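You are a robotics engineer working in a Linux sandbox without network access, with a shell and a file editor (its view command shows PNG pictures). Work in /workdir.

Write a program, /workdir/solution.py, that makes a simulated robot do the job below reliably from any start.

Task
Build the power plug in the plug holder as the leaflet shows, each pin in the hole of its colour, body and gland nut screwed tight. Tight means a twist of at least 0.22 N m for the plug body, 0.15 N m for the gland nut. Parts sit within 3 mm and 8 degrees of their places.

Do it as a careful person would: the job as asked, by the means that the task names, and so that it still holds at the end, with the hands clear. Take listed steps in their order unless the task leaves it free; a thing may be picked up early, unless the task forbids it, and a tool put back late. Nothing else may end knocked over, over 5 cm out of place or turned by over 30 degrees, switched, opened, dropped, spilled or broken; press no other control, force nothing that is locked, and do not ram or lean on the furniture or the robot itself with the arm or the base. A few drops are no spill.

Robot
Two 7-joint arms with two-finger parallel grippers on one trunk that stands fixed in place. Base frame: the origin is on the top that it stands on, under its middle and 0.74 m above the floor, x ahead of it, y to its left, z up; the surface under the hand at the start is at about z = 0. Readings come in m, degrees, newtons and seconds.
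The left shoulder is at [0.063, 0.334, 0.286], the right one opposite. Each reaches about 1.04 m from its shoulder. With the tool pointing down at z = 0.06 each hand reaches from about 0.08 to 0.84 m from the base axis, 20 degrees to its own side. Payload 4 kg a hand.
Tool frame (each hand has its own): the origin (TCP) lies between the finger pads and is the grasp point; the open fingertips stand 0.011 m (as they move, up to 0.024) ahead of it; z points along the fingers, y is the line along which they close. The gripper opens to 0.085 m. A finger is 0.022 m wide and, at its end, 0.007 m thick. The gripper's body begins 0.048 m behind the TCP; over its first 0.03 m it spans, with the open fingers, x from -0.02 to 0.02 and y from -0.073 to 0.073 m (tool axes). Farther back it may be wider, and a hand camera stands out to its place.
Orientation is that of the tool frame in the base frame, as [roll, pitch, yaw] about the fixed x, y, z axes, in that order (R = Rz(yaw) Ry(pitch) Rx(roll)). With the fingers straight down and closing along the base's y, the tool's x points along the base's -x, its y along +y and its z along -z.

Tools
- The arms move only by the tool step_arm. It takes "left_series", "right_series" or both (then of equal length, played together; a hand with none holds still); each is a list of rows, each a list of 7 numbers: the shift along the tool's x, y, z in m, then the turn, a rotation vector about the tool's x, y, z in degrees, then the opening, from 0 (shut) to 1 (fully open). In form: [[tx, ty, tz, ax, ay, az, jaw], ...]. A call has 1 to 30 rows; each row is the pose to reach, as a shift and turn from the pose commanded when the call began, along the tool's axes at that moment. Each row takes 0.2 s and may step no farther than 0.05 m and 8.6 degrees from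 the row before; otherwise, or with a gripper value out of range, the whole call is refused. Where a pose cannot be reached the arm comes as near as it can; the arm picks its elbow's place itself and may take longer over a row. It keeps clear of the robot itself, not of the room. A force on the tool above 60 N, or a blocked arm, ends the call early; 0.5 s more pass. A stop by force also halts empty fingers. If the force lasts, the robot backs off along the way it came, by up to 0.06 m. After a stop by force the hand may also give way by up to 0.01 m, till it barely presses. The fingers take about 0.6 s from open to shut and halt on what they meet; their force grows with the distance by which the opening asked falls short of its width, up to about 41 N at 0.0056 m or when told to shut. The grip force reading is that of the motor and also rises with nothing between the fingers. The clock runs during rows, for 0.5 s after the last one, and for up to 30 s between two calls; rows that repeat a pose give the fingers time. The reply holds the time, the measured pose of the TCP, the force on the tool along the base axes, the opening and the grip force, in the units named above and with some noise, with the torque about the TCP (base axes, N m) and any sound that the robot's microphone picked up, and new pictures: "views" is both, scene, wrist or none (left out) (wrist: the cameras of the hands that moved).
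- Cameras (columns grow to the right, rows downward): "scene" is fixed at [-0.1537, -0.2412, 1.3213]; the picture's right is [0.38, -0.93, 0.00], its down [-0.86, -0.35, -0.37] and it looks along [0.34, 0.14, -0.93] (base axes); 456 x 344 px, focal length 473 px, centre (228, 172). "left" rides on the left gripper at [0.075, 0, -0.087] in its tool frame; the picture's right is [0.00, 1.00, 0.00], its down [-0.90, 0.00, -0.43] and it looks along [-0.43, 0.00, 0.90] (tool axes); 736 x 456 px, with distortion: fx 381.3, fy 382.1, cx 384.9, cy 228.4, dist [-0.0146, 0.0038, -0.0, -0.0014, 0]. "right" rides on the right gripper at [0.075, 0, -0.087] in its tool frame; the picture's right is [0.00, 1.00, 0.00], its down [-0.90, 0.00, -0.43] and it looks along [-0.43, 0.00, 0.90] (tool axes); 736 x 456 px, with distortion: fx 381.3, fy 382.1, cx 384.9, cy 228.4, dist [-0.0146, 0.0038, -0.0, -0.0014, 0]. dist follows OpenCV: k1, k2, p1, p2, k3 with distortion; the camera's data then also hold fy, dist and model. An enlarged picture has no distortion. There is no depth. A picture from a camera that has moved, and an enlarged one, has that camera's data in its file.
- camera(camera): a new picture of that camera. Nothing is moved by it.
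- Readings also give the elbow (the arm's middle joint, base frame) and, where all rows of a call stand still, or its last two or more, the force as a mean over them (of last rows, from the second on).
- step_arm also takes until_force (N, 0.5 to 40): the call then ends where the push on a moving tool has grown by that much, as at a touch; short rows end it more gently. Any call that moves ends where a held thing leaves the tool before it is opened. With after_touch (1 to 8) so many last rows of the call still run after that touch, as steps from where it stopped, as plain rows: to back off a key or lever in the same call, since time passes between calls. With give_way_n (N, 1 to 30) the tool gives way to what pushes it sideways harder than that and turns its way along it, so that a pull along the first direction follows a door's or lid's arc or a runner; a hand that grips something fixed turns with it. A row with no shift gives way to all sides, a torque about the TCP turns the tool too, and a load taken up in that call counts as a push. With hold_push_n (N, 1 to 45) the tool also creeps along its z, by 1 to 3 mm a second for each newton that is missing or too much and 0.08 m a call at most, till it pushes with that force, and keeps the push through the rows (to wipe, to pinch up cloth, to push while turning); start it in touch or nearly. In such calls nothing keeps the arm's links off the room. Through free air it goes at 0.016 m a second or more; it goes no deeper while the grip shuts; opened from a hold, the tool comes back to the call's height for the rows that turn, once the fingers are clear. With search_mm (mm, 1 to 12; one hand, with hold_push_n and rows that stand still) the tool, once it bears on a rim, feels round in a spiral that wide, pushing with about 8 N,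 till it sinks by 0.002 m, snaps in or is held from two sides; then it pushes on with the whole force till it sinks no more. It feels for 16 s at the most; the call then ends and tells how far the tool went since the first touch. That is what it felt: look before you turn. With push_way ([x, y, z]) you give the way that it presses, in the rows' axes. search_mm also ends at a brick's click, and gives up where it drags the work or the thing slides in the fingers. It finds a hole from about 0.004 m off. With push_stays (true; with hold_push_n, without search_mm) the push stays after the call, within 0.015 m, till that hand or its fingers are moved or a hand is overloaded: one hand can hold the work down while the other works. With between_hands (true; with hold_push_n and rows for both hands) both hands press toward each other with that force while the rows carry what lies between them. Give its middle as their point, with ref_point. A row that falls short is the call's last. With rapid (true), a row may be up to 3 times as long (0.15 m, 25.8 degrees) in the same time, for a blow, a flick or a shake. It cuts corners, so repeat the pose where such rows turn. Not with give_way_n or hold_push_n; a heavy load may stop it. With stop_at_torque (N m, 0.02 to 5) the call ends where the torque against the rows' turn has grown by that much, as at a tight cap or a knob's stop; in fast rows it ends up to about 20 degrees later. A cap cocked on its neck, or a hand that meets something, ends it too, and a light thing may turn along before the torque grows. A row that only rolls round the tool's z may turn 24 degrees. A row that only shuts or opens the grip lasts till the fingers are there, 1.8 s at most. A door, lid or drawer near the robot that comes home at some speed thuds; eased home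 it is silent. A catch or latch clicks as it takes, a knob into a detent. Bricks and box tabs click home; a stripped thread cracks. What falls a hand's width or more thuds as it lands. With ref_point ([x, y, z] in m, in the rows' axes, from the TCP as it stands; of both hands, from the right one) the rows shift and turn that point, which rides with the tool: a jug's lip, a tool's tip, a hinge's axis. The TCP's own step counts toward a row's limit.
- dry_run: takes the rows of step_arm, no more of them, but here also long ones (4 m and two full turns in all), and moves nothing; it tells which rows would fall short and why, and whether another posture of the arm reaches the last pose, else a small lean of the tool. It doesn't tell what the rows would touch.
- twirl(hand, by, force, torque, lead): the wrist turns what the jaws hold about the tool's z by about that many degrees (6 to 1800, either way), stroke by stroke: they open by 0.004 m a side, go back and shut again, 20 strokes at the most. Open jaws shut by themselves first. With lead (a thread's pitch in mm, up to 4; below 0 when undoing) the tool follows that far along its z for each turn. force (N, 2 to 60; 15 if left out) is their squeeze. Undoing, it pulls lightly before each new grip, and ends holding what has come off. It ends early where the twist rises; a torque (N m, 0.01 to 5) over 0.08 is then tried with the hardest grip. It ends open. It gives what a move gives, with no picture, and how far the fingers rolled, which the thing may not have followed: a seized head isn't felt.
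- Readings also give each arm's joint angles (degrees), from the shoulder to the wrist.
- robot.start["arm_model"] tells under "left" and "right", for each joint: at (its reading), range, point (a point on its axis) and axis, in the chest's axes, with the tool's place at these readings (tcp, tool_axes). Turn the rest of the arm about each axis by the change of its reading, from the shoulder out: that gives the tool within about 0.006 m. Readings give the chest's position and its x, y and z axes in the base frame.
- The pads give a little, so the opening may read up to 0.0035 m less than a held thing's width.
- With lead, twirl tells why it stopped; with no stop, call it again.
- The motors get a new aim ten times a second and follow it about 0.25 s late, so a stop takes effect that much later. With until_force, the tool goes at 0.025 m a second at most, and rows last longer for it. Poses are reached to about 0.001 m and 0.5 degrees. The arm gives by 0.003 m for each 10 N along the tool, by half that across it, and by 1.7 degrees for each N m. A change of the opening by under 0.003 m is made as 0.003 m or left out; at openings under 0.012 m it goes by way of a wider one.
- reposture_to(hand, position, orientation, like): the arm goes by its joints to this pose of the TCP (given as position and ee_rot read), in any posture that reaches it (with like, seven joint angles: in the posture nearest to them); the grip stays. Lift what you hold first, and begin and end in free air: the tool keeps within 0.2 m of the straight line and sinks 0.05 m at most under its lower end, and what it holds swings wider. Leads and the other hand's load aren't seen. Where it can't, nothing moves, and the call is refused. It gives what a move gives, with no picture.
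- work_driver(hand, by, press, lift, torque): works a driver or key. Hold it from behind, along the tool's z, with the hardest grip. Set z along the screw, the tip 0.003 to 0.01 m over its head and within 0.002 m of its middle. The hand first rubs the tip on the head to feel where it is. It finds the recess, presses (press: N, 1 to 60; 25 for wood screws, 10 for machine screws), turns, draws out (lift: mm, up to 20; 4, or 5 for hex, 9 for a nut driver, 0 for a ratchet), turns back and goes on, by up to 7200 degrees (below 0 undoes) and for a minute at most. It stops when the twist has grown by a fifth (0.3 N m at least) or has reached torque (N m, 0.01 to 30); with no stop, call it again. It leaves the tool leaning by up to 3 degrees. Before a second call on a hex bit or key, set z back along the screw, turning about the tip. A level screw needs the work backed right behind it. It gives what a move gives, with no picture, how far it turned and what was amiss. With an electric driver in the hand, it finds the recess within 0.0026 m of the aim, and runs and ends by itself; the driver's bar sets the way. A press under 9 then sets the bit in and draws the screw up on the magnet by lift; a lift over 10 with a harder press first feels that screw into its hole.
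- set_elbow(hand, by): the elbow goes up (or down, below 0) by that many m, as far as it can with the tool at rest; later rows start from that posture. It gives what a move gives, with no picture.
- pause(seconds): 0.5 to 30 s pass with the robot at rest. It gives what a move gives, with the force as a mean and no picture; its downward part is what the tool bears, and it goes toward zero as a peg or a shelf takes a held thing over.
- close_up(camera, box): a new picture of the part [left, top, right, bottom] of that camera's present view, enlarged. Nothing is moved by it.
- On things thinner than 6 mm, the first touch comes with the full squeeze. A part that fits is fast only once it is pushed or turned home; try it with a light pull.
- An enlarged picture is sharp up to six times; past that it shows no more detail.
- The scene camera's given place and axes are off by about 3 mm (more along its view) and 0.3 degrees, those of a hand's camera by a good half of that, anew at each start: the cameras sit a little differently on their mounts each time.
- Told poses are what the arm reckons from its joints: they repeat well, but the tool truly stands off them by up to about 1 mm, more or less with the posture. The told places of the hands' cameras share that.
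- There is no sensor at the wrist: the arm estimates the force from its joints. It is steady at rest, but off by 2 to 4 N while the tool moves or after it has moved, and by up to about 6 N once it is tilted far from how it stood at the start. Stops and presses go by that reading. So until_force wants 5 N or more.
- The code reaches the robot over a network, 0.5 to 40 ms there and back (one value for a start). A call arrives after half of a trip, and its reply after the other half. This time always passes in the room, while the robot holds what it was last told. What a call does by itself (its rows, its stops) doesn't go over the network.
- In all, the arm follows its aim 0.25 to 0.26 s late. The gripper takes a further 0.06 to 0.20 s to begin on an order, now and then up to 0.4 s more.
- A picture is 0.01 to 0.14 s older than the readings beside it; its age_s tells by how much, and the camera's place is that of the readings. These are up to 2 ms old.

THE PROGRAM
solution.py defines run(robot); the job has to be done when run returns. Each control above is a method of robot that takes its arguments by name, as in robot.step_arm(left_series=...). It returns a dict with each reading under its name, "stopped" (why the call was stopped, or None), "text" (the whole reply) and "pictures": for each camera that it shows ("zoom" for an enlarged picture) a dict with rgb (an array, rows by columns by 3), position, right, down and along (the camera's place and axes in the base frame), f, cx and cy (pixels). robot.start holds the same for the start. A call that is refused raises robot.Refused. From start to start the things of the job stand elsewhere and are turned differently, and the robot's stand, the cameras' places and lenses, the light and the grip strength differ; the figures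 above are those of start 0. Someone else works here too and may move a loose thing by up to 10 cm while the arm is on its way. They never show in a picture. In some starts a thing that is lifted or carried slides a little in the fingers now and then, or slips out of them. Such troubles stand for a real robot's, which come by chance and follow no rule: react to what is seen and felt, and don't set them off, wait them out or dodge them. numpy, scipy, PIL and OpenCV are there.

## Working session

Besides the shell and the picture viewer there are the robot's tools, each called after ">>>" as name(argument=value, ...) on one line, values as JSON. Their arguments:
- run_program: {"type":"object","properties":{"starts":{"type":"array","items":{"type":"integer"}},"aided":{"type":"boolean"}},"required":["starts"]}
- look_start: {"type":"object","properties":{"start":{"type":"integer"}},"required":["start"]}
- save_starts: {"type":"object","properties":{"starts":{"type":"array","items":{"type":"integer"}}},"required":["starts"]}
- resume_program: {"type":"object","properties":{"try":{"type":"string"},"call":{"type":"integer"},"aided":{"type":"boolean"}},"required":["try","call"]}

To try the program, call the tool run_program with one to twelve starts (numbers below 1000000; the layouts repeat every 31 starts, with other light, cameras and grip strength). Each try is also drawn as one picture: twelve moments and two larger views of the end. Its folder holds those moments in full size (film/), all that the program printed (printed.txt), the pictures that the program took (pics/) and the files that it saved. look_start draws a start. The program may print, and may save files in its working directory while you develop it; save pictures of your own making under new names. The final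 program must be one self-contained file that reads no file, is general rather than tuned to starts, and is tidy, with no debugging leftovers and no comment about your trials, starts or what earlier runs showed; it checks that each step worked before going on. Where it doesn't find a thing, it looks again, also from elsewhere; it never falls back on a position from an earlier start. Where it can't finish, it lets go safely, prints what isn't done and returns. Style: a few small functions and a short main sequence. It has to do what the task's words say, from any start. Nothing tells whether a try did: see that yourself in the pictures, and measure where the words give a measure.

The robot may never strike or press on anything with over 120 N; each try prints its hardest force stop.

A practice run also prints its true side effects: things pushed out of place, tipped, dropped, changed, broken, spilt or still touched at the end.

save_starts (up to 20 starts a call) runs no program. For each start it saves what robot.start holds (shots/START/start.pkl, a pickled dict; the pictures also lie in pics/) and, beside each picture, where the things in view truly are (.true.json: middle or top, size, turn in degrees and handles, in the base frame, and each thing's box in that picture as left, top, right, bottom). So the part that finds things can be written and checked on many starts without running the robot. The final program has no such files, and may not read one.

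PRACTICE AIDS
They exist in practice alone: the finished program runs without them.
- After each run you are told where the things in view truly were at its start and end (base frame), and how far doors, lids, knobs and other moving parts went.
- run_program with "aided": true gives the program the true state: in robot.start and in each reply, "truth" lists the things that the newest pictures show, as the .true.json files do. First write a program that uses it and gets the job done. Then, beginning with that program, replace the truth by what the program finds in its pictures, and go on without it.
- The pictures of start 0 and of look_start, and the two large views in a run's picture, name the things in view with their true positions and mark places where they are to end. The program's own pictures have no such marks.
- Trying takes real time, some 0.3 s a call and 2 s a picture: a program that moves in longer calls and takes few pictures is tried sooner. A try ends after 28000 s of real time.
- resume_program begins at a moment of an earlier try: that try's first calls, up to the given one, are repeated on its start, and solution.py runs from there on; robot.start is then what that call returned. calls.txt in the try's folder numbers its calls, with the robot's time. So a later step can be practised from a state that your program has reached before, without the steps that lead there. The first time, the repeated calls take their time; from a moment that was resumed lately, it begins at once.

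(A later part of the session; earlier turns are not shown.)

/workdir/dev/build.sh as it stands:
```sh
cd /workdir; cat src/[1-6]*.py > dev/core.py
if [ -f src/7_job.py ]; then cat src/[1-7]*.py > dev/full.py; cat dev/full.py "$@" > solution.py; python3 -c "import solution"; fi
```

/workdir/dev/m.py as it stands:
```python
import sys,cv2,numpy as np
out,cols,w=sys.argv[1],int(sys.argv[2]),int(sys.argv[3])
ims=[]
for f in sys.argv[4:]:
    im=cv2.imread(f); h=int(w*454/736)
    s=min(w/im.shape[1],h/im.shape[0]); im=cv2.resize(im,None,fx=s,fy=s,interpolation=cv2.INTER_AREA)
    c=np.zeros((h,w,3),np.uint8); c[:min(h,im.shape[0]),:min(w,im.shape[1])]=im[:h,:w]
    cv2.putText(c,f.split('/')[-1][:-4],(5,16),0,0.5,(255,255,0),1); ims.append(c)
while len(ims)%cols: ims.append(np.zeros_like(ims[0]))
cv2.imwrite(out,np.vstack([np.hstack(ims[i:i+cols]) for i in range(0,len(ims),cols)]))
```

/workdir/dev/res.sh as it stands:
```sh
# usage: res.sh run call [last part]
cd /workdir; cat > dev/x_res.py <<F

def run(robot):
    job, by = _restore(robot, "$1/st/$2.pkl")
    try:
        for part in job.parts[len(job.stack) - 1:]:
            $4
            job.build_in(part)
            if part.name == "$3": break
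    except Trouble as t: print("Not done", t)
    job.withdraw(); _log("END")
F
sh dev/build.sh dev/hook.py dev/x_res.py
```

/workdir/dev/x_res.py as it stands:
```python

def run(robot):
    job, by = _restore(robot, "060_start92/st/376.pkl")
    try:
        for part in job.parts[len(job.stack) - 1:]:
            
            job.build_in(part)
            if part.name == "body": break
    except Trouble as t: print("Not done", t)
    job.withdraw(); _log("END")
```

```bash
cd /workdir/dev; (timeout 500 python3 t23.py carrier > t23_c2.txt 2>&1 &); timeout 500 python3 t23.py shell retainer > t23_s2.txt 2>&1; sleep 5; grep -c . t23_c2.txt t23_s2.txt t23_c.txt t23_s.txt; grep BAD t23_c2.txt t23_s2.txt; echo; grep -c BAD t23_c.txt t23_s.txt; tail -3 t23_c2.txt; cd ..; for s in 106 107 112 108 110 113; do echo $s; ls runs/062_start$s/st | tr '\n' ' '; echo; done
```

```text
t23_c2.txt:80
t23_s2.txt:65
t23_c.txt:42
t23_s.txt:71
t23_c2.txt:BAD 051_start37 carrier True 0.95 err 2.5 tilt 179/0 old True 1 yaw -162/165 axis 92
t23_c2.txt:BAD 051_start60 carrier True 0.94 err 2.7 tilt 179/0 old True 180 yaw -146/16 axis -155
t23_c2.txt:BAD 060_start93 carrier True 0.56 err 8.1 tilt 89/90 old True 87 yaw -88/92 axis -88
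t23_c2.txt:BAD 062_start104 carrier False 0.36 err 74.1 tilt 0/0 old False 0 yaw 0/-180 axis 0
t23_c2.txt:BAD 062_start104 carrier False 0.41 err 74.1 tilt 0/0 old False 0 yaw 0/-180 axis 0
t23_c2.txt:BAD 062_start104 carrier False 0.35 err 74.1 tilt 0/0 old True 1 yaw 0/-180 axis 0
t23_c2.txt:BAD 062_start105 carrier False 0.33 err 68.1 tilt 0/37 old False 170 yaw 0/-169 axis 0
t23_c2.txt:BAD 062_start105 carrier False 0.42 err 68.1 tilt 0/37 old True 168 yaw 0/-169 axis 0
t23_c2.txt:BAD 062_start105 carrier False 0.54 err 68.1 tilt 0/37 old True 167 yaw 0/-169 axis 0
t23_c2.txt:BAD 062_start105 carrier False 0.35 err 54.1 tilt 0/0 old True 1 yaw 0/-178 axis 0
t23_c2.txt:BAD 062_start105 carrier False 0.41 err 54.1 tilt 0/0 old True 1 yaw 0/-178 axis 0
t23_c2.txt:BAD 062_start106 carrier True 0.59 err 67.2 tilt 95/0 old False 86 yaw 11/178 axis 11
t23_c2.txt:BAD 062_start107 carrier False 0.31 err 68.1 tilt 0/45 old True 45 yaw 0/-174 axis 0
t23_c2.txt:BAD 062_start107 carrier False 0.43 err 68.1 tilt 0/45 old True 45 yaw 0/-174 axis 0
t23_c2.txt:BAD 062_start107 carrier True 0.63 err 64.2 tilt 97/45 old True 45 yaw 118/-174 axis 118
t23_c2.txt:BAD 062_start108 carrier False 0.31 err 67.1 tilt 0/45 old True 98 yaw 0/172 axis 0
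t23_c2.txt:BAD 062_start108 carrier False 0.38 err 67.1 tilt 0/45 old False 166 yaw 0/172 axis 0
t23_c2.txt:BAD 062_start108 carrier False 0.39 err 67.1 tilt 0/45 old True 158 yaw 0/172 axis 0
t23_c2.txt:BAD 062_start108 carrier False 0.31 err 67.1 tilt 0/45 old True 45 yaw 0/172 axis 0
t23_c2.txt:BAD 062_start108 carrier False 0.41 err 67.1 tilt 0/45 old True 45 yaw 0/172 axis 0
t23_c2.txt:BAD 062_start108 carrier False 0.36 err 67.1 tilt 0/45 old True 45 yaw 0/172 axis 0
t23_c2.txt:BAD 062_start108 carrier False 0.38 err 69.1 tilt 0/62 old True 62 yaw 0/158 axis 0
t23_c2.txt:BAD 062_start108 carrier False 0.42 err 69.1 tilt 0/62 old True 63 yaw 0/158 axis 0
t23_c2.txt:BAD 062_start110 carrier False 0.36 err 70.1 tilt 0/40 old True 30 yaw 0/-176 axis 0
t23_c2.txt:BAD 062_start110 carrier False 0.37 err 70.1 tilt 0/40 old True 159 yaw 0/-176 axis 0
t23_c2.txt:BAD 062_start110 carrier False 0.39 err 70.1 tilt 0/40 old True 172 yaw 0/-176 axis 0
t23_c2.txt:BAD 062_start110 carrier False 0.36 err 70.1 tilt 0/40 old True 173 yaw 0/-176 axis 0
t23_c2.txt:BAD 062_start110 carrier False 0.39 err 70.1 tilt 0/40 old True 156 yaw 0/-176 axis 0
t23_c2.txt:BAD 062_start110 carrier False 0.41 err 70.1 tilt 0/40 old True 173 yaw 0/-176 axis 0
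t23_c2.txt:BAD 062_start110 carrier False 0.41 err 70.1 tilt 0/40 old True 163 yaw 0/-176 axis 0
t23_c2.txt:BAD 062_start110 carrier False 0.40 err 70.1 tilt 0/40 old False 90 yaw 0/-176 axis 0
t23_c2.txt:BAD 062_start110 carrier False 0.29 err 70.1 tilt 0/40 old False 2 yaw 0/-176 axis 0
t23_c2.txt:BAD 062_start110 carrier False 0.41 err 70.1 tilt 0/40 old True 163 yaw 0/-176 axis 0
t23_s2.txt:BAD 060_start101 shell True 0.51 err 4.4 tilt 1/0 old True 0 yaw -33/66 axis -29
t23_s2.txt:BAD 060_start101 shell True 0.51 err 3.6 tilt 1/0 old True 0 yaw 35/66 axis 60
t23_s2.txt:BAD 060_start94 shell True 0.53 err 1.4 tilt 1/0 old True 0 yaw -147/-122 axis -148
t23_s2.txt:BAD 060_start94 shell True 0.51 err 1.3 tilt 1/0 old True 2 yaw -50/-122 axis -66
t23_s2.txt:BAD 060_start94 shell True 0.50 err 1.6 tilt 1/0 old True 1 yaw -34/-122 axis -42
t23_s2.txt:BAD 060_start94 shell True 0.51 err 1.8 tilt 1/0 old True 0 yaw -50/-122 axis -61
t23_s2.txt:BAD 060_start94 shell True 0.53 err 1.3 tilt 1/0 old True 0 yaw 175/-122 axis 173
t23_s2.txt:BAD 060_start94 shell True 0.49 err 1.8 tilt 1/0 old True 1 yaw -66/-122 axis -72

t23_c.txt:5
t23_s.txt:8
    062_start110 carrier True 0.90 err 1.3 tilt 0/0 old False 90 yaw 108/108 axis 143
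    062_start110 carrier True 0.84 err 2.3 tilt 1/0 old True 90 yaw 108/108 axis -77
    062_start110 carrier True 0.89 err 1.8 tilt 0/0 old True 0 yaw 108/108 axis -152
106
1015.pkl 1030.pkl 1082.pkl 1100.pkl 1159.pkl 1172.pkl 1207.pkl 124.pkl 141.pkl 176.pkl 194.pkl 229.pkl 247.pkl 282.pkl 304.pkl 31.pkl 313.pkl 364.pkl 380.pkl 432.pkl 442.pkl 454.pkl 515.pkl 526.pkl 564.pkl 582.pkl 60.pkl 617.pkl 635.pkl 670.pkl 688.pkl 730.pkl 743.pkl 778.pkl 796.pkl 839.pkl 852.pkl 89.pkl 895.pkl 908.pkl 951.pkl 964.pkl 
107
1007.pkl 1013.pkl 1075.pkl 1106.pkl 1119.pkl 1129.pkl 1139.pkl 1149.pkl 1159.pkl 128.pkl 152.pkl 173.pkl 182.pkl 188.pkl 192.pkl 215.pkl 231.pkl 241.pkl 244.pkl 262.pkl 294.pkl 31.pkl 318.pkl 339.pkl 345.pkl 355.pkl 367.pkl 375.pkl 385.pkl 393.pkl 397.pkl 406.pkl 414.pkl 419.pkl 446.pkl 475.pkl 502.pkl 528.pkl 554.pkl 574.pkl 593.pkl 60.pkl 647.pkl 673.pkl 688.pkl 692.pkl 702.pkl 705.pkl 731.pkl 746.pkl 768.pkl 785.pkl 798.pkl 814.pkl 830.pkl 846.pkl 859.pkl 875.pkl 891.pkl 907.pkl 91.pkl 920.pkl 935.pkl 949.pkl 
112
1012.pkl 1028.pkl 1044.pkl 1057.pkl 1073.pkl 117.pkl 149.pkl 178.pkl 203.pkl 226.pkl 250.pkl 274.pkl 295.pkl 298.pkl 304.pkl 312.pkl 317.pkl 320.pkl 328.pkl 33.pkl 334.pkl 352.pkl 380.pkl 399.pkl 402.pkl 429.pkl 432.pkl 461.pkl 493.pkl 513.pkl 537.pkl 593.pkl 622.pkl 64.pkl 646.pkl 653.pkl 670.pkl 682.pkl 689.pkl 693.pkl 707.pkl 716.pkl 723.pkl 733.pkl 739.pkl 746.pkl 757.pkl 764.pkl 782.pkl 786.pkl 814.pkl 845.pkl 874.pkl 887.pkl 894.pkl 915.pkl 932.pkl 948.pkl 964.pkl 980.pkl 996.pkl 
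108
1024.pkl 1047.pkl 1070.pkl 1098.pkl 1119.pkl 1151.pkl 1162.pkl 1185.pkl 1198.pkl 1205.pkl 1233.pkl 1248.pkl 1285.pkl 1295.pkl 1301.pkl 131.pkl 1328.pkl 1355.pkl 1404.pkl 1428.pkl 1458.pkl 1485.pkl 1519.pkl 1546.pkl 1593.pkl 1607.pkl 1615.pkl 1650.pkl 1656.pkl 1668.pkl 1690.pkl 1699.pkl 1717.pkl 1731.pkl 1740.pkl 1794.pkl 1806.pkl 1833.pkl 1844.pkl 1850.pkl 1872.pkl 1878.pkl 1885.pkl 1906.pkl 1917.pkl 1926.pkl 195.pkl 1958.pkl 1969.pkl 1980.pkl 2006.pkl 2018.pkl 2045.pkl 2056.pkl 2084.pkl 2107.pkl 2148.pkl 2172.pkl 2225.pkl 2234.pkl 2291.pkl 2300.pkl 2361.pkl 2375.pkl 2441.pkl 2495.pkl 2504.pkl 2562.pkl 2571.pkl 259.pkl 2631.pkl 2645.pkl 2709.pkl 2763.pkl 2772.pkl 2830.pkl 2839.pkl 2899.pkl 2914.pkl 2982.pkl 3036.pkl 3045.pkl 3102.pkl 3111.pkl 3171.pkl 3185.pkl 324.pkl 3248.pkl 3302.pkl 3311.pkl 3368.pkl 3377.pkl 3438.pkl 3452.pkl 3518.pkl 3572.pkl 3581.pkl 36.pkl 3639.pkl 3648.pkl 3709.pkl 3724.pkl 3788.pkl 3840.pkl 3849.pkl 390.pkl 3906.pkl 3915.pkl 3976.pkl 3990.pkl 4057.pkl 4111.pkl 4120.pkl 415.pkl 445.pkl 469.pkl 475.pkl 507.pkl 537.pkl 551.pkl 557.pkl 586.pkl 595.pkl 624.pkl 633.pkl 640.pkl 68.pkl 690.pkl 706.pkl 721.pkl 736.pkl 746.pkl 793.pkl 851.pkl 863.pkl 871.pkl 933.pkl 950.pkl 971.pkl 993.pkl 
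110
1025.pkl 1031.pkl 1066.pkl 1093.pkl 1128.pkl 1139.pkl 1146.pkl 1188.pkl 1198.pkl 126.pkl 1263.pkl 1288.pkl 1302.pkl 1307.pkl 1340.pkl 1363.pkl 1386.pkl 1409.pkl 1433.pkl 1456.pkl 1469.pkl 1472.pkl 1498.pkl 151.pkl 1522.pkl 1573.pkl 1582.pkl 1637.pkl 1646.pkl 1707.pkl 1760.pkl 1769.pkl 1825.pkl 183.pkl 1834.pkl 1893.pkl 1944.pkl 1953.pkl 2009.pkl 2018.pkl 2078.pkl 2087.pkl 2150.pkl 216.pkl 2203.pkl 2212.pkl 2268.pkl 2277.pkl 229.pkl 2336.pkl 2387.pkl 2396.pkl 242.pkl 2452.pkl 2461.pkl 2525.pkl 255.pkl 2578.pkl 2587.pkl 2643.pkl 2652.pkl 268.pkl 2712.pkl 2763.pkl 2772.pkl 2827.pkl 2836.pkl 2897.pkl 2906.pkl 2970.pkl 300.pkl 3023.pkl 3032.pkl 3088.pkl 3097.pkl 31.pkl 3156.pkl 320.pkl 3207.pkl 3216.pkl 3276.pkl 3330.pkl 3339.pkl 3395.pkl 3404.pkl 3462.pkl 379.pkl 388.pkl 434.pkl 448.pkl 480.pkl 501.pkl 566.pkl 62.pkl 627.pkl 636.pkl 701.pkl 711.pkl 751.pkl 767.pkl 825.pkl 838.pkl 844.pkl 882.pkl 901.pkl 965.pkl 
113
145.pkl 209.pkl 273.pkl 338.pkl 35.pkl 403.pkl 52.pkl 55.pkl 82.pkl 
```

```bash
cd /workdir; grep -n "STATE\|DROP" runs/062_start106/log.txt | head -8;  grep -n "STATE\|DROP" runs/062_start113/log.txt | head -8; grep -n -A3 "DROP ring" runs/062_start110/log.txt | cut -c1-200; grep -n -A6 "DROP carrier" runs/062_start110/log.txt | cut -c1-200; sh dev/res.sh 062_start106 89 carrier "part.pose is None and setattr(part, 'pose', part.place) or setattr(part, 'on_plug', True)"
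```

```text
9:  69.9 #31  STATE build_in shell
10:  69.9 #31  STATE inspect shell
28: 107.3 #60  STATE build_in carrier
29: 107.3 #60  STATE inspect carrier
37: 142.1 #81  DROP carrier 23 mm off the plug
43: 151.0 #89  STATE find_again carrier
54: 228.9 #124 STATE inspect carrier
64: 287.1 #141 STATE find_again carrier
9:  81.2 #35  STATE build_in shell
10:  81.2 #35  STATE inspect shell
19: 109.0 #52  STATE find_again shell
22: 113.9 #55  STATE inspect shell
32: 152.1 #74  DROP shell 5 mm off the plug
38: 160.1 #82  STATE find_again shell
57: 288.9 #145 STATE find_again shell
76: 426.9 #209 STATE find_again shell
614:3200.1 #1519 DROP ring 24 mm off the plug
615-3205.0 #1522 PRINT Trying again: the ring slipped out of the fingers.
616-3205.0 #1522 STATE find_again ring
617-3209.0 #1524    travel right glide  4.0s [ 73.   7.  -4.  88.  25.  79. -81.] off [-1. -1.  0. -0.]
88: 398.1 #208 DROP carrier 11 mm off the plug
89- 403.0 #211 PRINT Trying again: the carrier slipped out of the fingers.
90- 405.9 #213    travel left glide  2.9s [ 18.  26. -39. 120.  25.  42. -89.] off [-30. -41.  26. -27.]
91- 406.9 #215 sight_stack o48 [0.48] [ 0.9 -0.5  0.1  0.2 -0.3  0. ] [0.2s]
92- 406.9 #216 check carrier False  o49 [0.19, 0.25, 0.1, 0.21, 0.12, 0.14, 0.17, 0.37, 0.42, 0.14, 0.13, 0.15, 0.11, 0.18, 0.28] [  0.    0.3   3.9   3.3 -19.5  -0.7] [  4.3   0.7  13.5   8.3 -28.1  
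93- 406.9 #216 PRINT Trying again: the carrier doesn't sit in its place.
94- 406.9 #216 STATE inspect carrier
```

>>> resume_program(try="062_start106", call=89, aided=true)

```text
start 106: the program ran to its end; ended at 227 s after 40 calls; force stops 0; side effects: none; picture: runs/063_start106/film.png
truly, at the start (base frame, m): plug shell middle [0.102, 0.031, 0.032], turned -87.0 degrees; contact carrier middle [0.133, 0.212, 0.015], turned 92.0 degrees; pin retainer middle [0.207, 0.489, 0.006], turned -82.0 degrees; sealing ring middle [0.266, 0.369, 0.004], turned -82.0 degrees; clamping cage middle [0.123, -0.09, 0.012], turned -75.0 degrees; cable grommet middle [0.387, 0.048, 0.013], turned -137.0 degrees; plug body middle [0.365, 0.256, 0.03], turned 178.0 degrees; gland nut middle [0.33, -0.299, 0.017], turned -107.0 degrees; leaflet middle [0.598, 0.02, 0.133], turned -84.0 degrees; parts carton middle [0.605, -0.39, 0.075], turned -92.0 degrees
truly, at the end (base frame, m): plug shell middle [0.239, 0.075, 0.042], turned -90.0 degrees; contact carrier middle [0.239, 0.075, 0.069], turned -90.0 degrees; pin retainer middle [0.207, 0.489, 0.006], turned -82.0 degrees; sealing ring middle [0.266, 0.369, 0.004], turned -82.0 degrees; clamping cage middle [0.123, -0.09, 0.012], turned -75.0 degrees; cable grommet middle [0.387, 0.048, 0.013], turned -137.0 degrees; plug body middle [0.365, 0.256, 0.03], turned 178.0 degrees; gland nut middle [0.33, -0.299, 0.017], turned -107.0 degrees
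Trying again: the carrier doesn't show in its place.
```

```bash
cd /workdir; cut -c1-260 runs/063_start106/log.txt | sed 's/\[0\.[0-9]*, 0\.[0-9]*, 0\.[0-9, .]*\]/[..]/g' | head -40; sh dev/res.sh 062_start113 82 shell "part.pose is None and setattr(part, 'pose', part.place) or setattr(part, 'on_plug', True)"
```

```text
   0.0 #0   STATE build_in carrier
 152.2 #1      travel right glide  152.2s [ 46.  34. -30. 102.  22.  50.  19.] off [-19. -29.  21. -19.]
 153.2 #3   sight_stack o1 [0.66] [-0.2  0.   0.  -0.1 -0.1  0. ] [0.2s]
 153.2 #4   check TROUBLE the carrier doesn't show in its place o2 [..] [-0.2 -0.8 -4.  -0.7  0.6 -1.9]
 153.2 #4   PRINT Trying again: the carrier doesn't show in its place.
 153.2 #4   STATE inspect carrier
 157.3 #5      travel right glide  4.1s [ 59.  25.  -6.  95.   3.  60. -67.] off [-1. -2.  1. -1.]
 158.3 #7   sight carrier True o3 [0.4, 0.44, 0.26, 0.31, 0.37, 0.38, 0.31, 0.52, 0.18, 0.38, 0.39, 0.26, 0.28, 0.25, 0.32, 0.35, 0.37, 0.29, 0.31, 0.38, 0.3, 0.37, 0.3, 0.31, 0.24, 0.29, 0.28, 0.29, 0.33, 0.33, 0.28, 0.33, 0.24, 0.29, 0.31, 0.28, 0.26, 0.24, 
 172.3 #8      travel right glide  14.0s [  70.   20.    7.  103.   -3.   57. -122.] off [ 3.  4. -2.  2.]
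 173.3 #10  sight carrier True o4 [0.32, 0.29, 0.27, 0.25, 0.37, 0.4, 0.61, 0.5, 0.35, 0.27, 0.23, 0.32, 0.22, 0.34, 0.25, 0.42, 0.48, 0.28, 0.23, 0.35, 0.32, 0.33, 0.25, 0.32, 0.17, 0.26, 0.29, 0.33, 0.3, 0.36, 0.31, 0.32, 0.37, 0.33, 0.23, 0.2, 0.26, 0.31, 0
 173.3 #10  plan carrier left lean -0 yaw -197 cost 0.21 at [225.67  56.83 116.86] [0.3s]
 198.7 #15     travel left JOINTS  25.4s [ 57.   8.  -2. 117.   0.  55. -42.] off [-2. -2.  1. -1.]
 200.4 #18  sight carrier True o5 [0.87] [-0.6  0.5  0.1 -0.2  0.3 -0. ] [226.3  56.1  89.3] yaw 177.8 tilt 0 true [225.  57.  89.] yaw 178 tilt 0 [0.1s]
 202.5 #21  sight carrier True o6 [0.87] [ 0.  -0.1  0.1  0.   0.2 -0. ] [226.2  56.2  89.4] yaw 177.8 tilt 1 true [225.  57.  89.] yaw 178 tilt 0 [0.1s]
 209.5 #26     travel left glide carrier 1.2s [ 58.  14.  -3. 131.   0.  36. -47.] off [-3. -3.  1. -1.]
 210.5 #28  sight_held carrier o7 [..] [-0.   0.2 -0.2  0.   0.1  0.2] left lean 0 yaw -195 cost 0.34 at [241.2   74.03  96.79] 0.0447 [0.4s]
 210.5 #29  sight_stack o8 [0.6] [ 0.3  0.3  0.5  0.3  0.1 -0.2] [0.2s]
 215.0 #31     step_arm STOP stopped in row 9 (left hand): until_force [2.  0.1 1.4] z 0.0971 []
 215.0 #31     let_go carrier part at [ 0.2  0.  -0.2 -0.2 -0.1 -0.6] [2.  0.1 1.4]
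 217.0 #33  insert o9 [0.55] [-0.   0.   0.1 -0.   0.  -0.7] [0.7s]
 217.8 #34     travel left glide  0.8s [ 53.  18.  -2. 126.   1.  36. -40.] off [-2. -2.  1. -1.]
 218.8 #36  sight_stack o10 [0.75] [-0.2 -0.1 -0.2  0.1  0.2  0.1] [0.2s]
 218.8 #37  check carrier True tint 0.99 absent green 0.23 tint 0.49 o11 [..] [-0.5  0.4  0.2  0.1  0.6 -0.7] [-0.7  0.4  0.2  0.1  0.6 -0.7] true [239.  75.  69.] yaw -180 tilt 0 [0.6s]
 226.8 #40  END
```

>>> resume_program(try="062_start113", call=82, aided=true)

```text
start 113: the program ran to its end; ended at 308 s after 58 calls; force stops 0; side effects: none; picture: runs/064_start113/film.png
truly, at the start (base frame, m): plug shell middle [0.119, 0.084, 0.032], turned -4.0 degrees; contact carrier middle [0.358, 0.13, 0.015], turned 54.0 degrees; green contact pin middle [0.23, -0.248, 0.049], turned -90.0 degrees; brown contact pin middle [0.23, -0.134, 0.048], turned -90.0 degrees; black contact pin middle [0.23, -0.286, 0.048], turned -90.0 degrees; grey contact pin middle [0.23, -0.172, 0.048], turned -90.0 degrees; blue contact pin middle [0.23, -0.21, 0.048], turned -90.0 degrees; pin retainer middle [0.391, 0.36, 0.006], turned -56.0 degrees; sealing ring middle [0.335, -0.096, 0.004], turned -72.0 degrees; clamping cage middle [0.273, -0.249, 0.012], turned -109.0 degrees; cable grommet middle [0.145, 0.01, 0.013], turned 106.0 degrees; plug body middle [0.196, 0.279, 0.03], turned 68.0 degrees; gland nut middle [0.282, 0.018, 0.017], turned -61.0 degrees; leaflet middle [0.537, 0.069, 0.133], turned -99.0 degrees; parts carton middle [0.605, -0.34, 0.075], turned -92.0 degrees
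truly, at the end (base frame, m): plug shell middle [0.239, 0.125, 0.042], turned -90.0 degrees; contact carrier middle [0.358, 0.13, 0.015], turned 54.0 degrees; green contact pin middle [0.23, -0.248, 0.049], turned -90.0 degrees; brown contact pin middle [0.23, -0.134, 0.048], turned -90.0 degrees; black contact pin middle [0.23, -0.286, 0.048], turned -90.0 degrees; grey contact pin middle [0.23, -0.172, 0.048], turned -90.0 degrees; blue contact pin middle [0.23, -0.21, 0.048], turned -90.0 degrees; pin retainer middle [0.391, 0.36, 0.006], turned -56.0 degrees; sealing ring middle [0.335, -0.096, 0.004], turned -72.0 degrees; clamping cage middle [0.273, -0.249, 0.012], turned -109.0 degrees; cable grommet middle [0.145, 0.01, 0.013], turned 106.0 degrees; plug body middle [0.196, 0.279, 0.03], turned 68.0 degrees; gland nut middle [0.282, 0.018, 0.017], turned -61.0 degrees
Trying again: the shell doesn't show in its place.
```

```bash
cd /workdir; python3 dev/s2.py 064; sh dev/res.sh 062_start110 1522 ring "part.pose is None and setattr(part, 'pose', part.place) or setattr(part, 'on_plug', True)"
```

```text
== runs/064_start113
   shell ck? .... put .... put ck+
```

>>> resume_program(try="062_start110", call=1522, aided=true)

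```text
start 110: the program ran to its end; ended at 6969 s after 1879 calls; force stops 0; side effects: none; picture: runs/065_start110/film.png
truly, at the start (base frame, m): plug shell middle [0.257, 0.193, 0.032], turned -11.0 degrees; contact carrier middle [0.394, 0.113, 0.015], turned -58.0 degrees; green contact pin middle [0.28, -0.298, 0.049], turned -90.0 degrees; brown contact pin middle [0.28, -0.184, 0.048], turned -90.0 degrees; black contact pin middle [0.28, -0.336, 0.048], turned -90.0 degrees; grey contact pin middle [0.28, -0.222, 0.048], turned -90.0 degrees; blue contact pin middle [0.28, -0.26, 0.048], turned -90.0 degrees; pin retainer middle [0.2, -0.019, 0.006], turned 153.0 degrees; sealing ring middle [0.24, 0.326, 0.004], turned 51.0 degrees; clamping cage middle [0.39, -0.219, 0.012], turned -149.0 degrees; cable grommet middle [0.405, -0.273, 0.013], turned 141.0 degrees; plug body middle [0.469, -0.03, 0.03], turned 87.0 degrees; gland nut middle [0.249, -0.107, 0.017], turned 99.0 degrees; parts carton middle [0.655, -0.39, 0.075], turned -92.0 degrees; leaflet middle [0.658, 0.007, 0.133], turned -89.0 degrees; parts carton middle [0.655, 0.41, 0.075], turned -87.0 degrees
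truly, at the end (base frame, m): plug shell middle [0.289, 0.075, 0.042], turned -90.0 degrees; contact carrier middle [0.289, 0.074, 0.069], turned -89.0 degrees; green contact pin middle [0.275, 0.074, 0.062], turned -89.0 degrees; brown contact pin middle [0.286, 0.06, 0.063], turned -104.0 degrees; black contact pin middle [0.302, 0.066, 0.063], turned 0.0 degrees; grey contact pin middle [0.302, 0.083, 0.063], turned -89.0 degrees; blue contact pin middle [0.285, 0.089, 0.063], turned -60.0 degrees; pin retainer middle [0.29, 0.074, 0.092], turned -161.0 degrees; sealing ring middle [0.295, 0.051, 0.084], turned 18.0 degrees; clamping cage middle [0.39, -0.219, 0.012], turned -149.0 degrees; cable grommet middle [0.405, -0.273, 0.013], turned 141.0 degrees; plug body middle [0.469, -0.03, 0.03], turned 87.0 degrees; gland nut middle [0.249, -0.107, 0.017], turned 99.0 degrees
Trying again: the ring doesn't show in its place.
Trying again: neither hand has room there.
Trying again: the ring can't be found.
Trying again: the ring doesn't show in its place.
Trying again: neither hand has room there.
Trying again: the ring can't be found.
Trying again: the ring doesn't show in its place.
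Trying again: neither hand has room there.
Trying again: the ring can't be found.
Trying again: the ring doesn't show in its place.
Trying again: neither hand has room there.
Trying again: the ring can't be found.
Trying again: the ring doesn't show in its place.
Trying again: neither hand has room there.
Trying again: the ring can't be found.
Trying again: the ring doesn't show in its place.
Not done the ring could not be built in
```

```bash
cd /workdir; python3 dev/s2.py 065 | cut -c1-600; cut -c1-900 runs/065_start110/log.txt | sed 's/\[0\.[0-9]*, 0\.[0-9]*, 0\.[0-9, .]*\]/[..]/g' | grep -v travel | head -22 | cut -c1-250; ls runs/065_start110/o00*; python3 dev/m.py dev/a.png 3 420 runs/065_start110/o00[1-6]*
```

```text
== runs/065_start110
   ring ck? .. x S12<295 51 84 t70> xxx S12x draw S11 xxx S12 xxx S12x ck? .. x S11 xxx S12 xxx S12x draw S11 xxx S12 xxx S12x ck? . x . S11 xxx S12 xxx S12x draw S11 xxx S12 xxx S12x ck? . xx S11 xxx S12 xxx S12x draw S11 xxx S12 xxx S12x ck? . xx S11 xxx S12 xxx S12x draw S11 ...  x . FAIL 6956.0 #1875 PRINT Not done the ring could not be 
   0.0 #0   STATE build_in ring
3208.8 #4   sight_stack o1 [0.53] [-1.   1.3  0.7 -0.2  0.4  0.1] [0.8s]
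3208.8 #5   check TROUBLE the ring doesn't show in its place o2 [..] [-1.  -1.  -3.7  8.9  3.3 -0. ]
3208.8 #5   PRINT Trying again: the ring doesn't show in its place.
3208.8 #5   STATE inspect ring
3212.7 #8   sight ring True o3 [..] [ 0.3  0.2 -1.   0.8  1.6  0. ] [285.6  69.6  80.5] yaw 0.0 tilt 17 true [295.  51.  84.] yaw -72 tilt 70 [6.3s]
3222.4 #11  sight ring True o4 [..] [ 0.5  0.3 -1.6  8.5 -4.   0. ] [292.1  67.   92.1] yaw -17.8 tilt 56 true [295.  51.  84.] yaw -72 tilt 70 [5.7s]
3233.0 #14  sight ring False o5 [..] [-1.2  0.9 -0.9 -1.5 -5.3  0. ] [292.1  67.   92.1] yaw -17.8 tilt 56 true [295.  51.  84.] yaw -72 tilt 70 [5.8s]
3233.0 #14  STATE find_again ring
3354.8 #74  search 12 ring [589. 295.   4.] tilt 0; true [295.  51.  84.] yaw -72 tilt 70  [[1.1, -1.1, -2.4], [0.3, 1.1, 2.0]] [8.7s]
3354.8 #74  STATE inspect ring
3370.8 #77  sight ring False o18 [..] [-2.5 -1.8 -0.   1.  -1.2 -0. ] [588.9 294.9   4. ] yaw 7.6 tilt 0 true [295.  51.  84.] yaw -72 tilt 70 [0.2s]
3372.9 #80  sight ring False o19 [..] [-4.9 -0.7 -0.2  2.  -1.3  0. ] [588.9 294.9   4. ] yaw 7.6 tilt 0 true [295.  51.  84.] yaw -72 tilt 70 [0.2s]
3375.0 #83  sight ring False o20 [..] [-2.4 -1.9  0.   0.1 -1.9 -0. ] [588.9 294.9   4. ] yaw 7.6 tilt 0 true [295.  51.  84.] yaw -72 tilt 70 [0.2s]
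3375.0 #83  STATE find_again ring
3496.5 #143 search 12 ring NONE true [295.  51.  84.] yaw -72 tilt 70  [[1.1, -1.1, -2.4], [0.3, 1.1, 2.0]] [9.1s]
3496.5 #143 STATE draw ring
3496.5 #143 draw TROUBLE neither hand has room there 
3496.5 #143 PRINT Trying again: neither hand has room there.
3496.5 #143 STATE find_again ring
3596.6 #194 search 11 ring [588. 294.   4.] tilt 0; true [295.  51.  84.] yaw -72 tilt 70  [[1.1, -1.1, -2.4], [0.3, 1.1, 2.0]] [7.7s]
3596.6 #194 STATE inspect ring
runs/065_start110/o001_stack.jpg
runs/065_start110/o002_check.jpg
runs/065_start110/o003_sight_ring.jpg
runs/065_start110/o004_sight_ring.jpg
runs/065_start110/o005_sight_ring.jpg
runs/065_start110/o006_glance.jpg
runs/065_start110/o007_glance.jpg
runs/065_start110/o008_glance.jpg
runs/065_start110/o009_glance.jpg
```

View /workdir/dev/a.png

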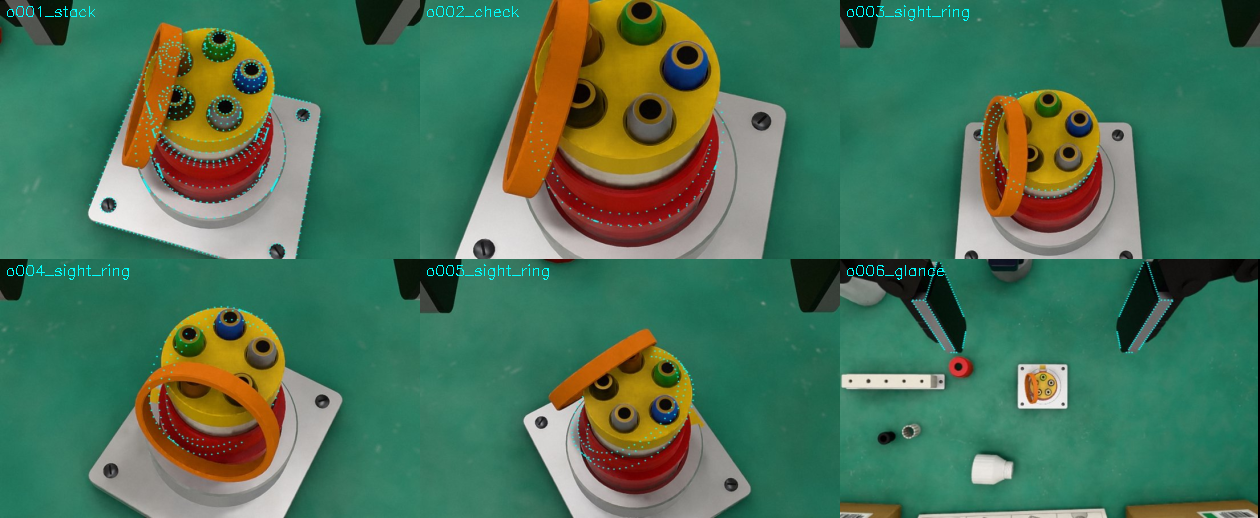

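```bash
cd /workdir; sh dev/build.sh dev/hook.py; df -h /workdir | tail -1; du -sh runs
```

```text
/dev/vda        252G   10G   72G  13% /
8.4G	runs
```

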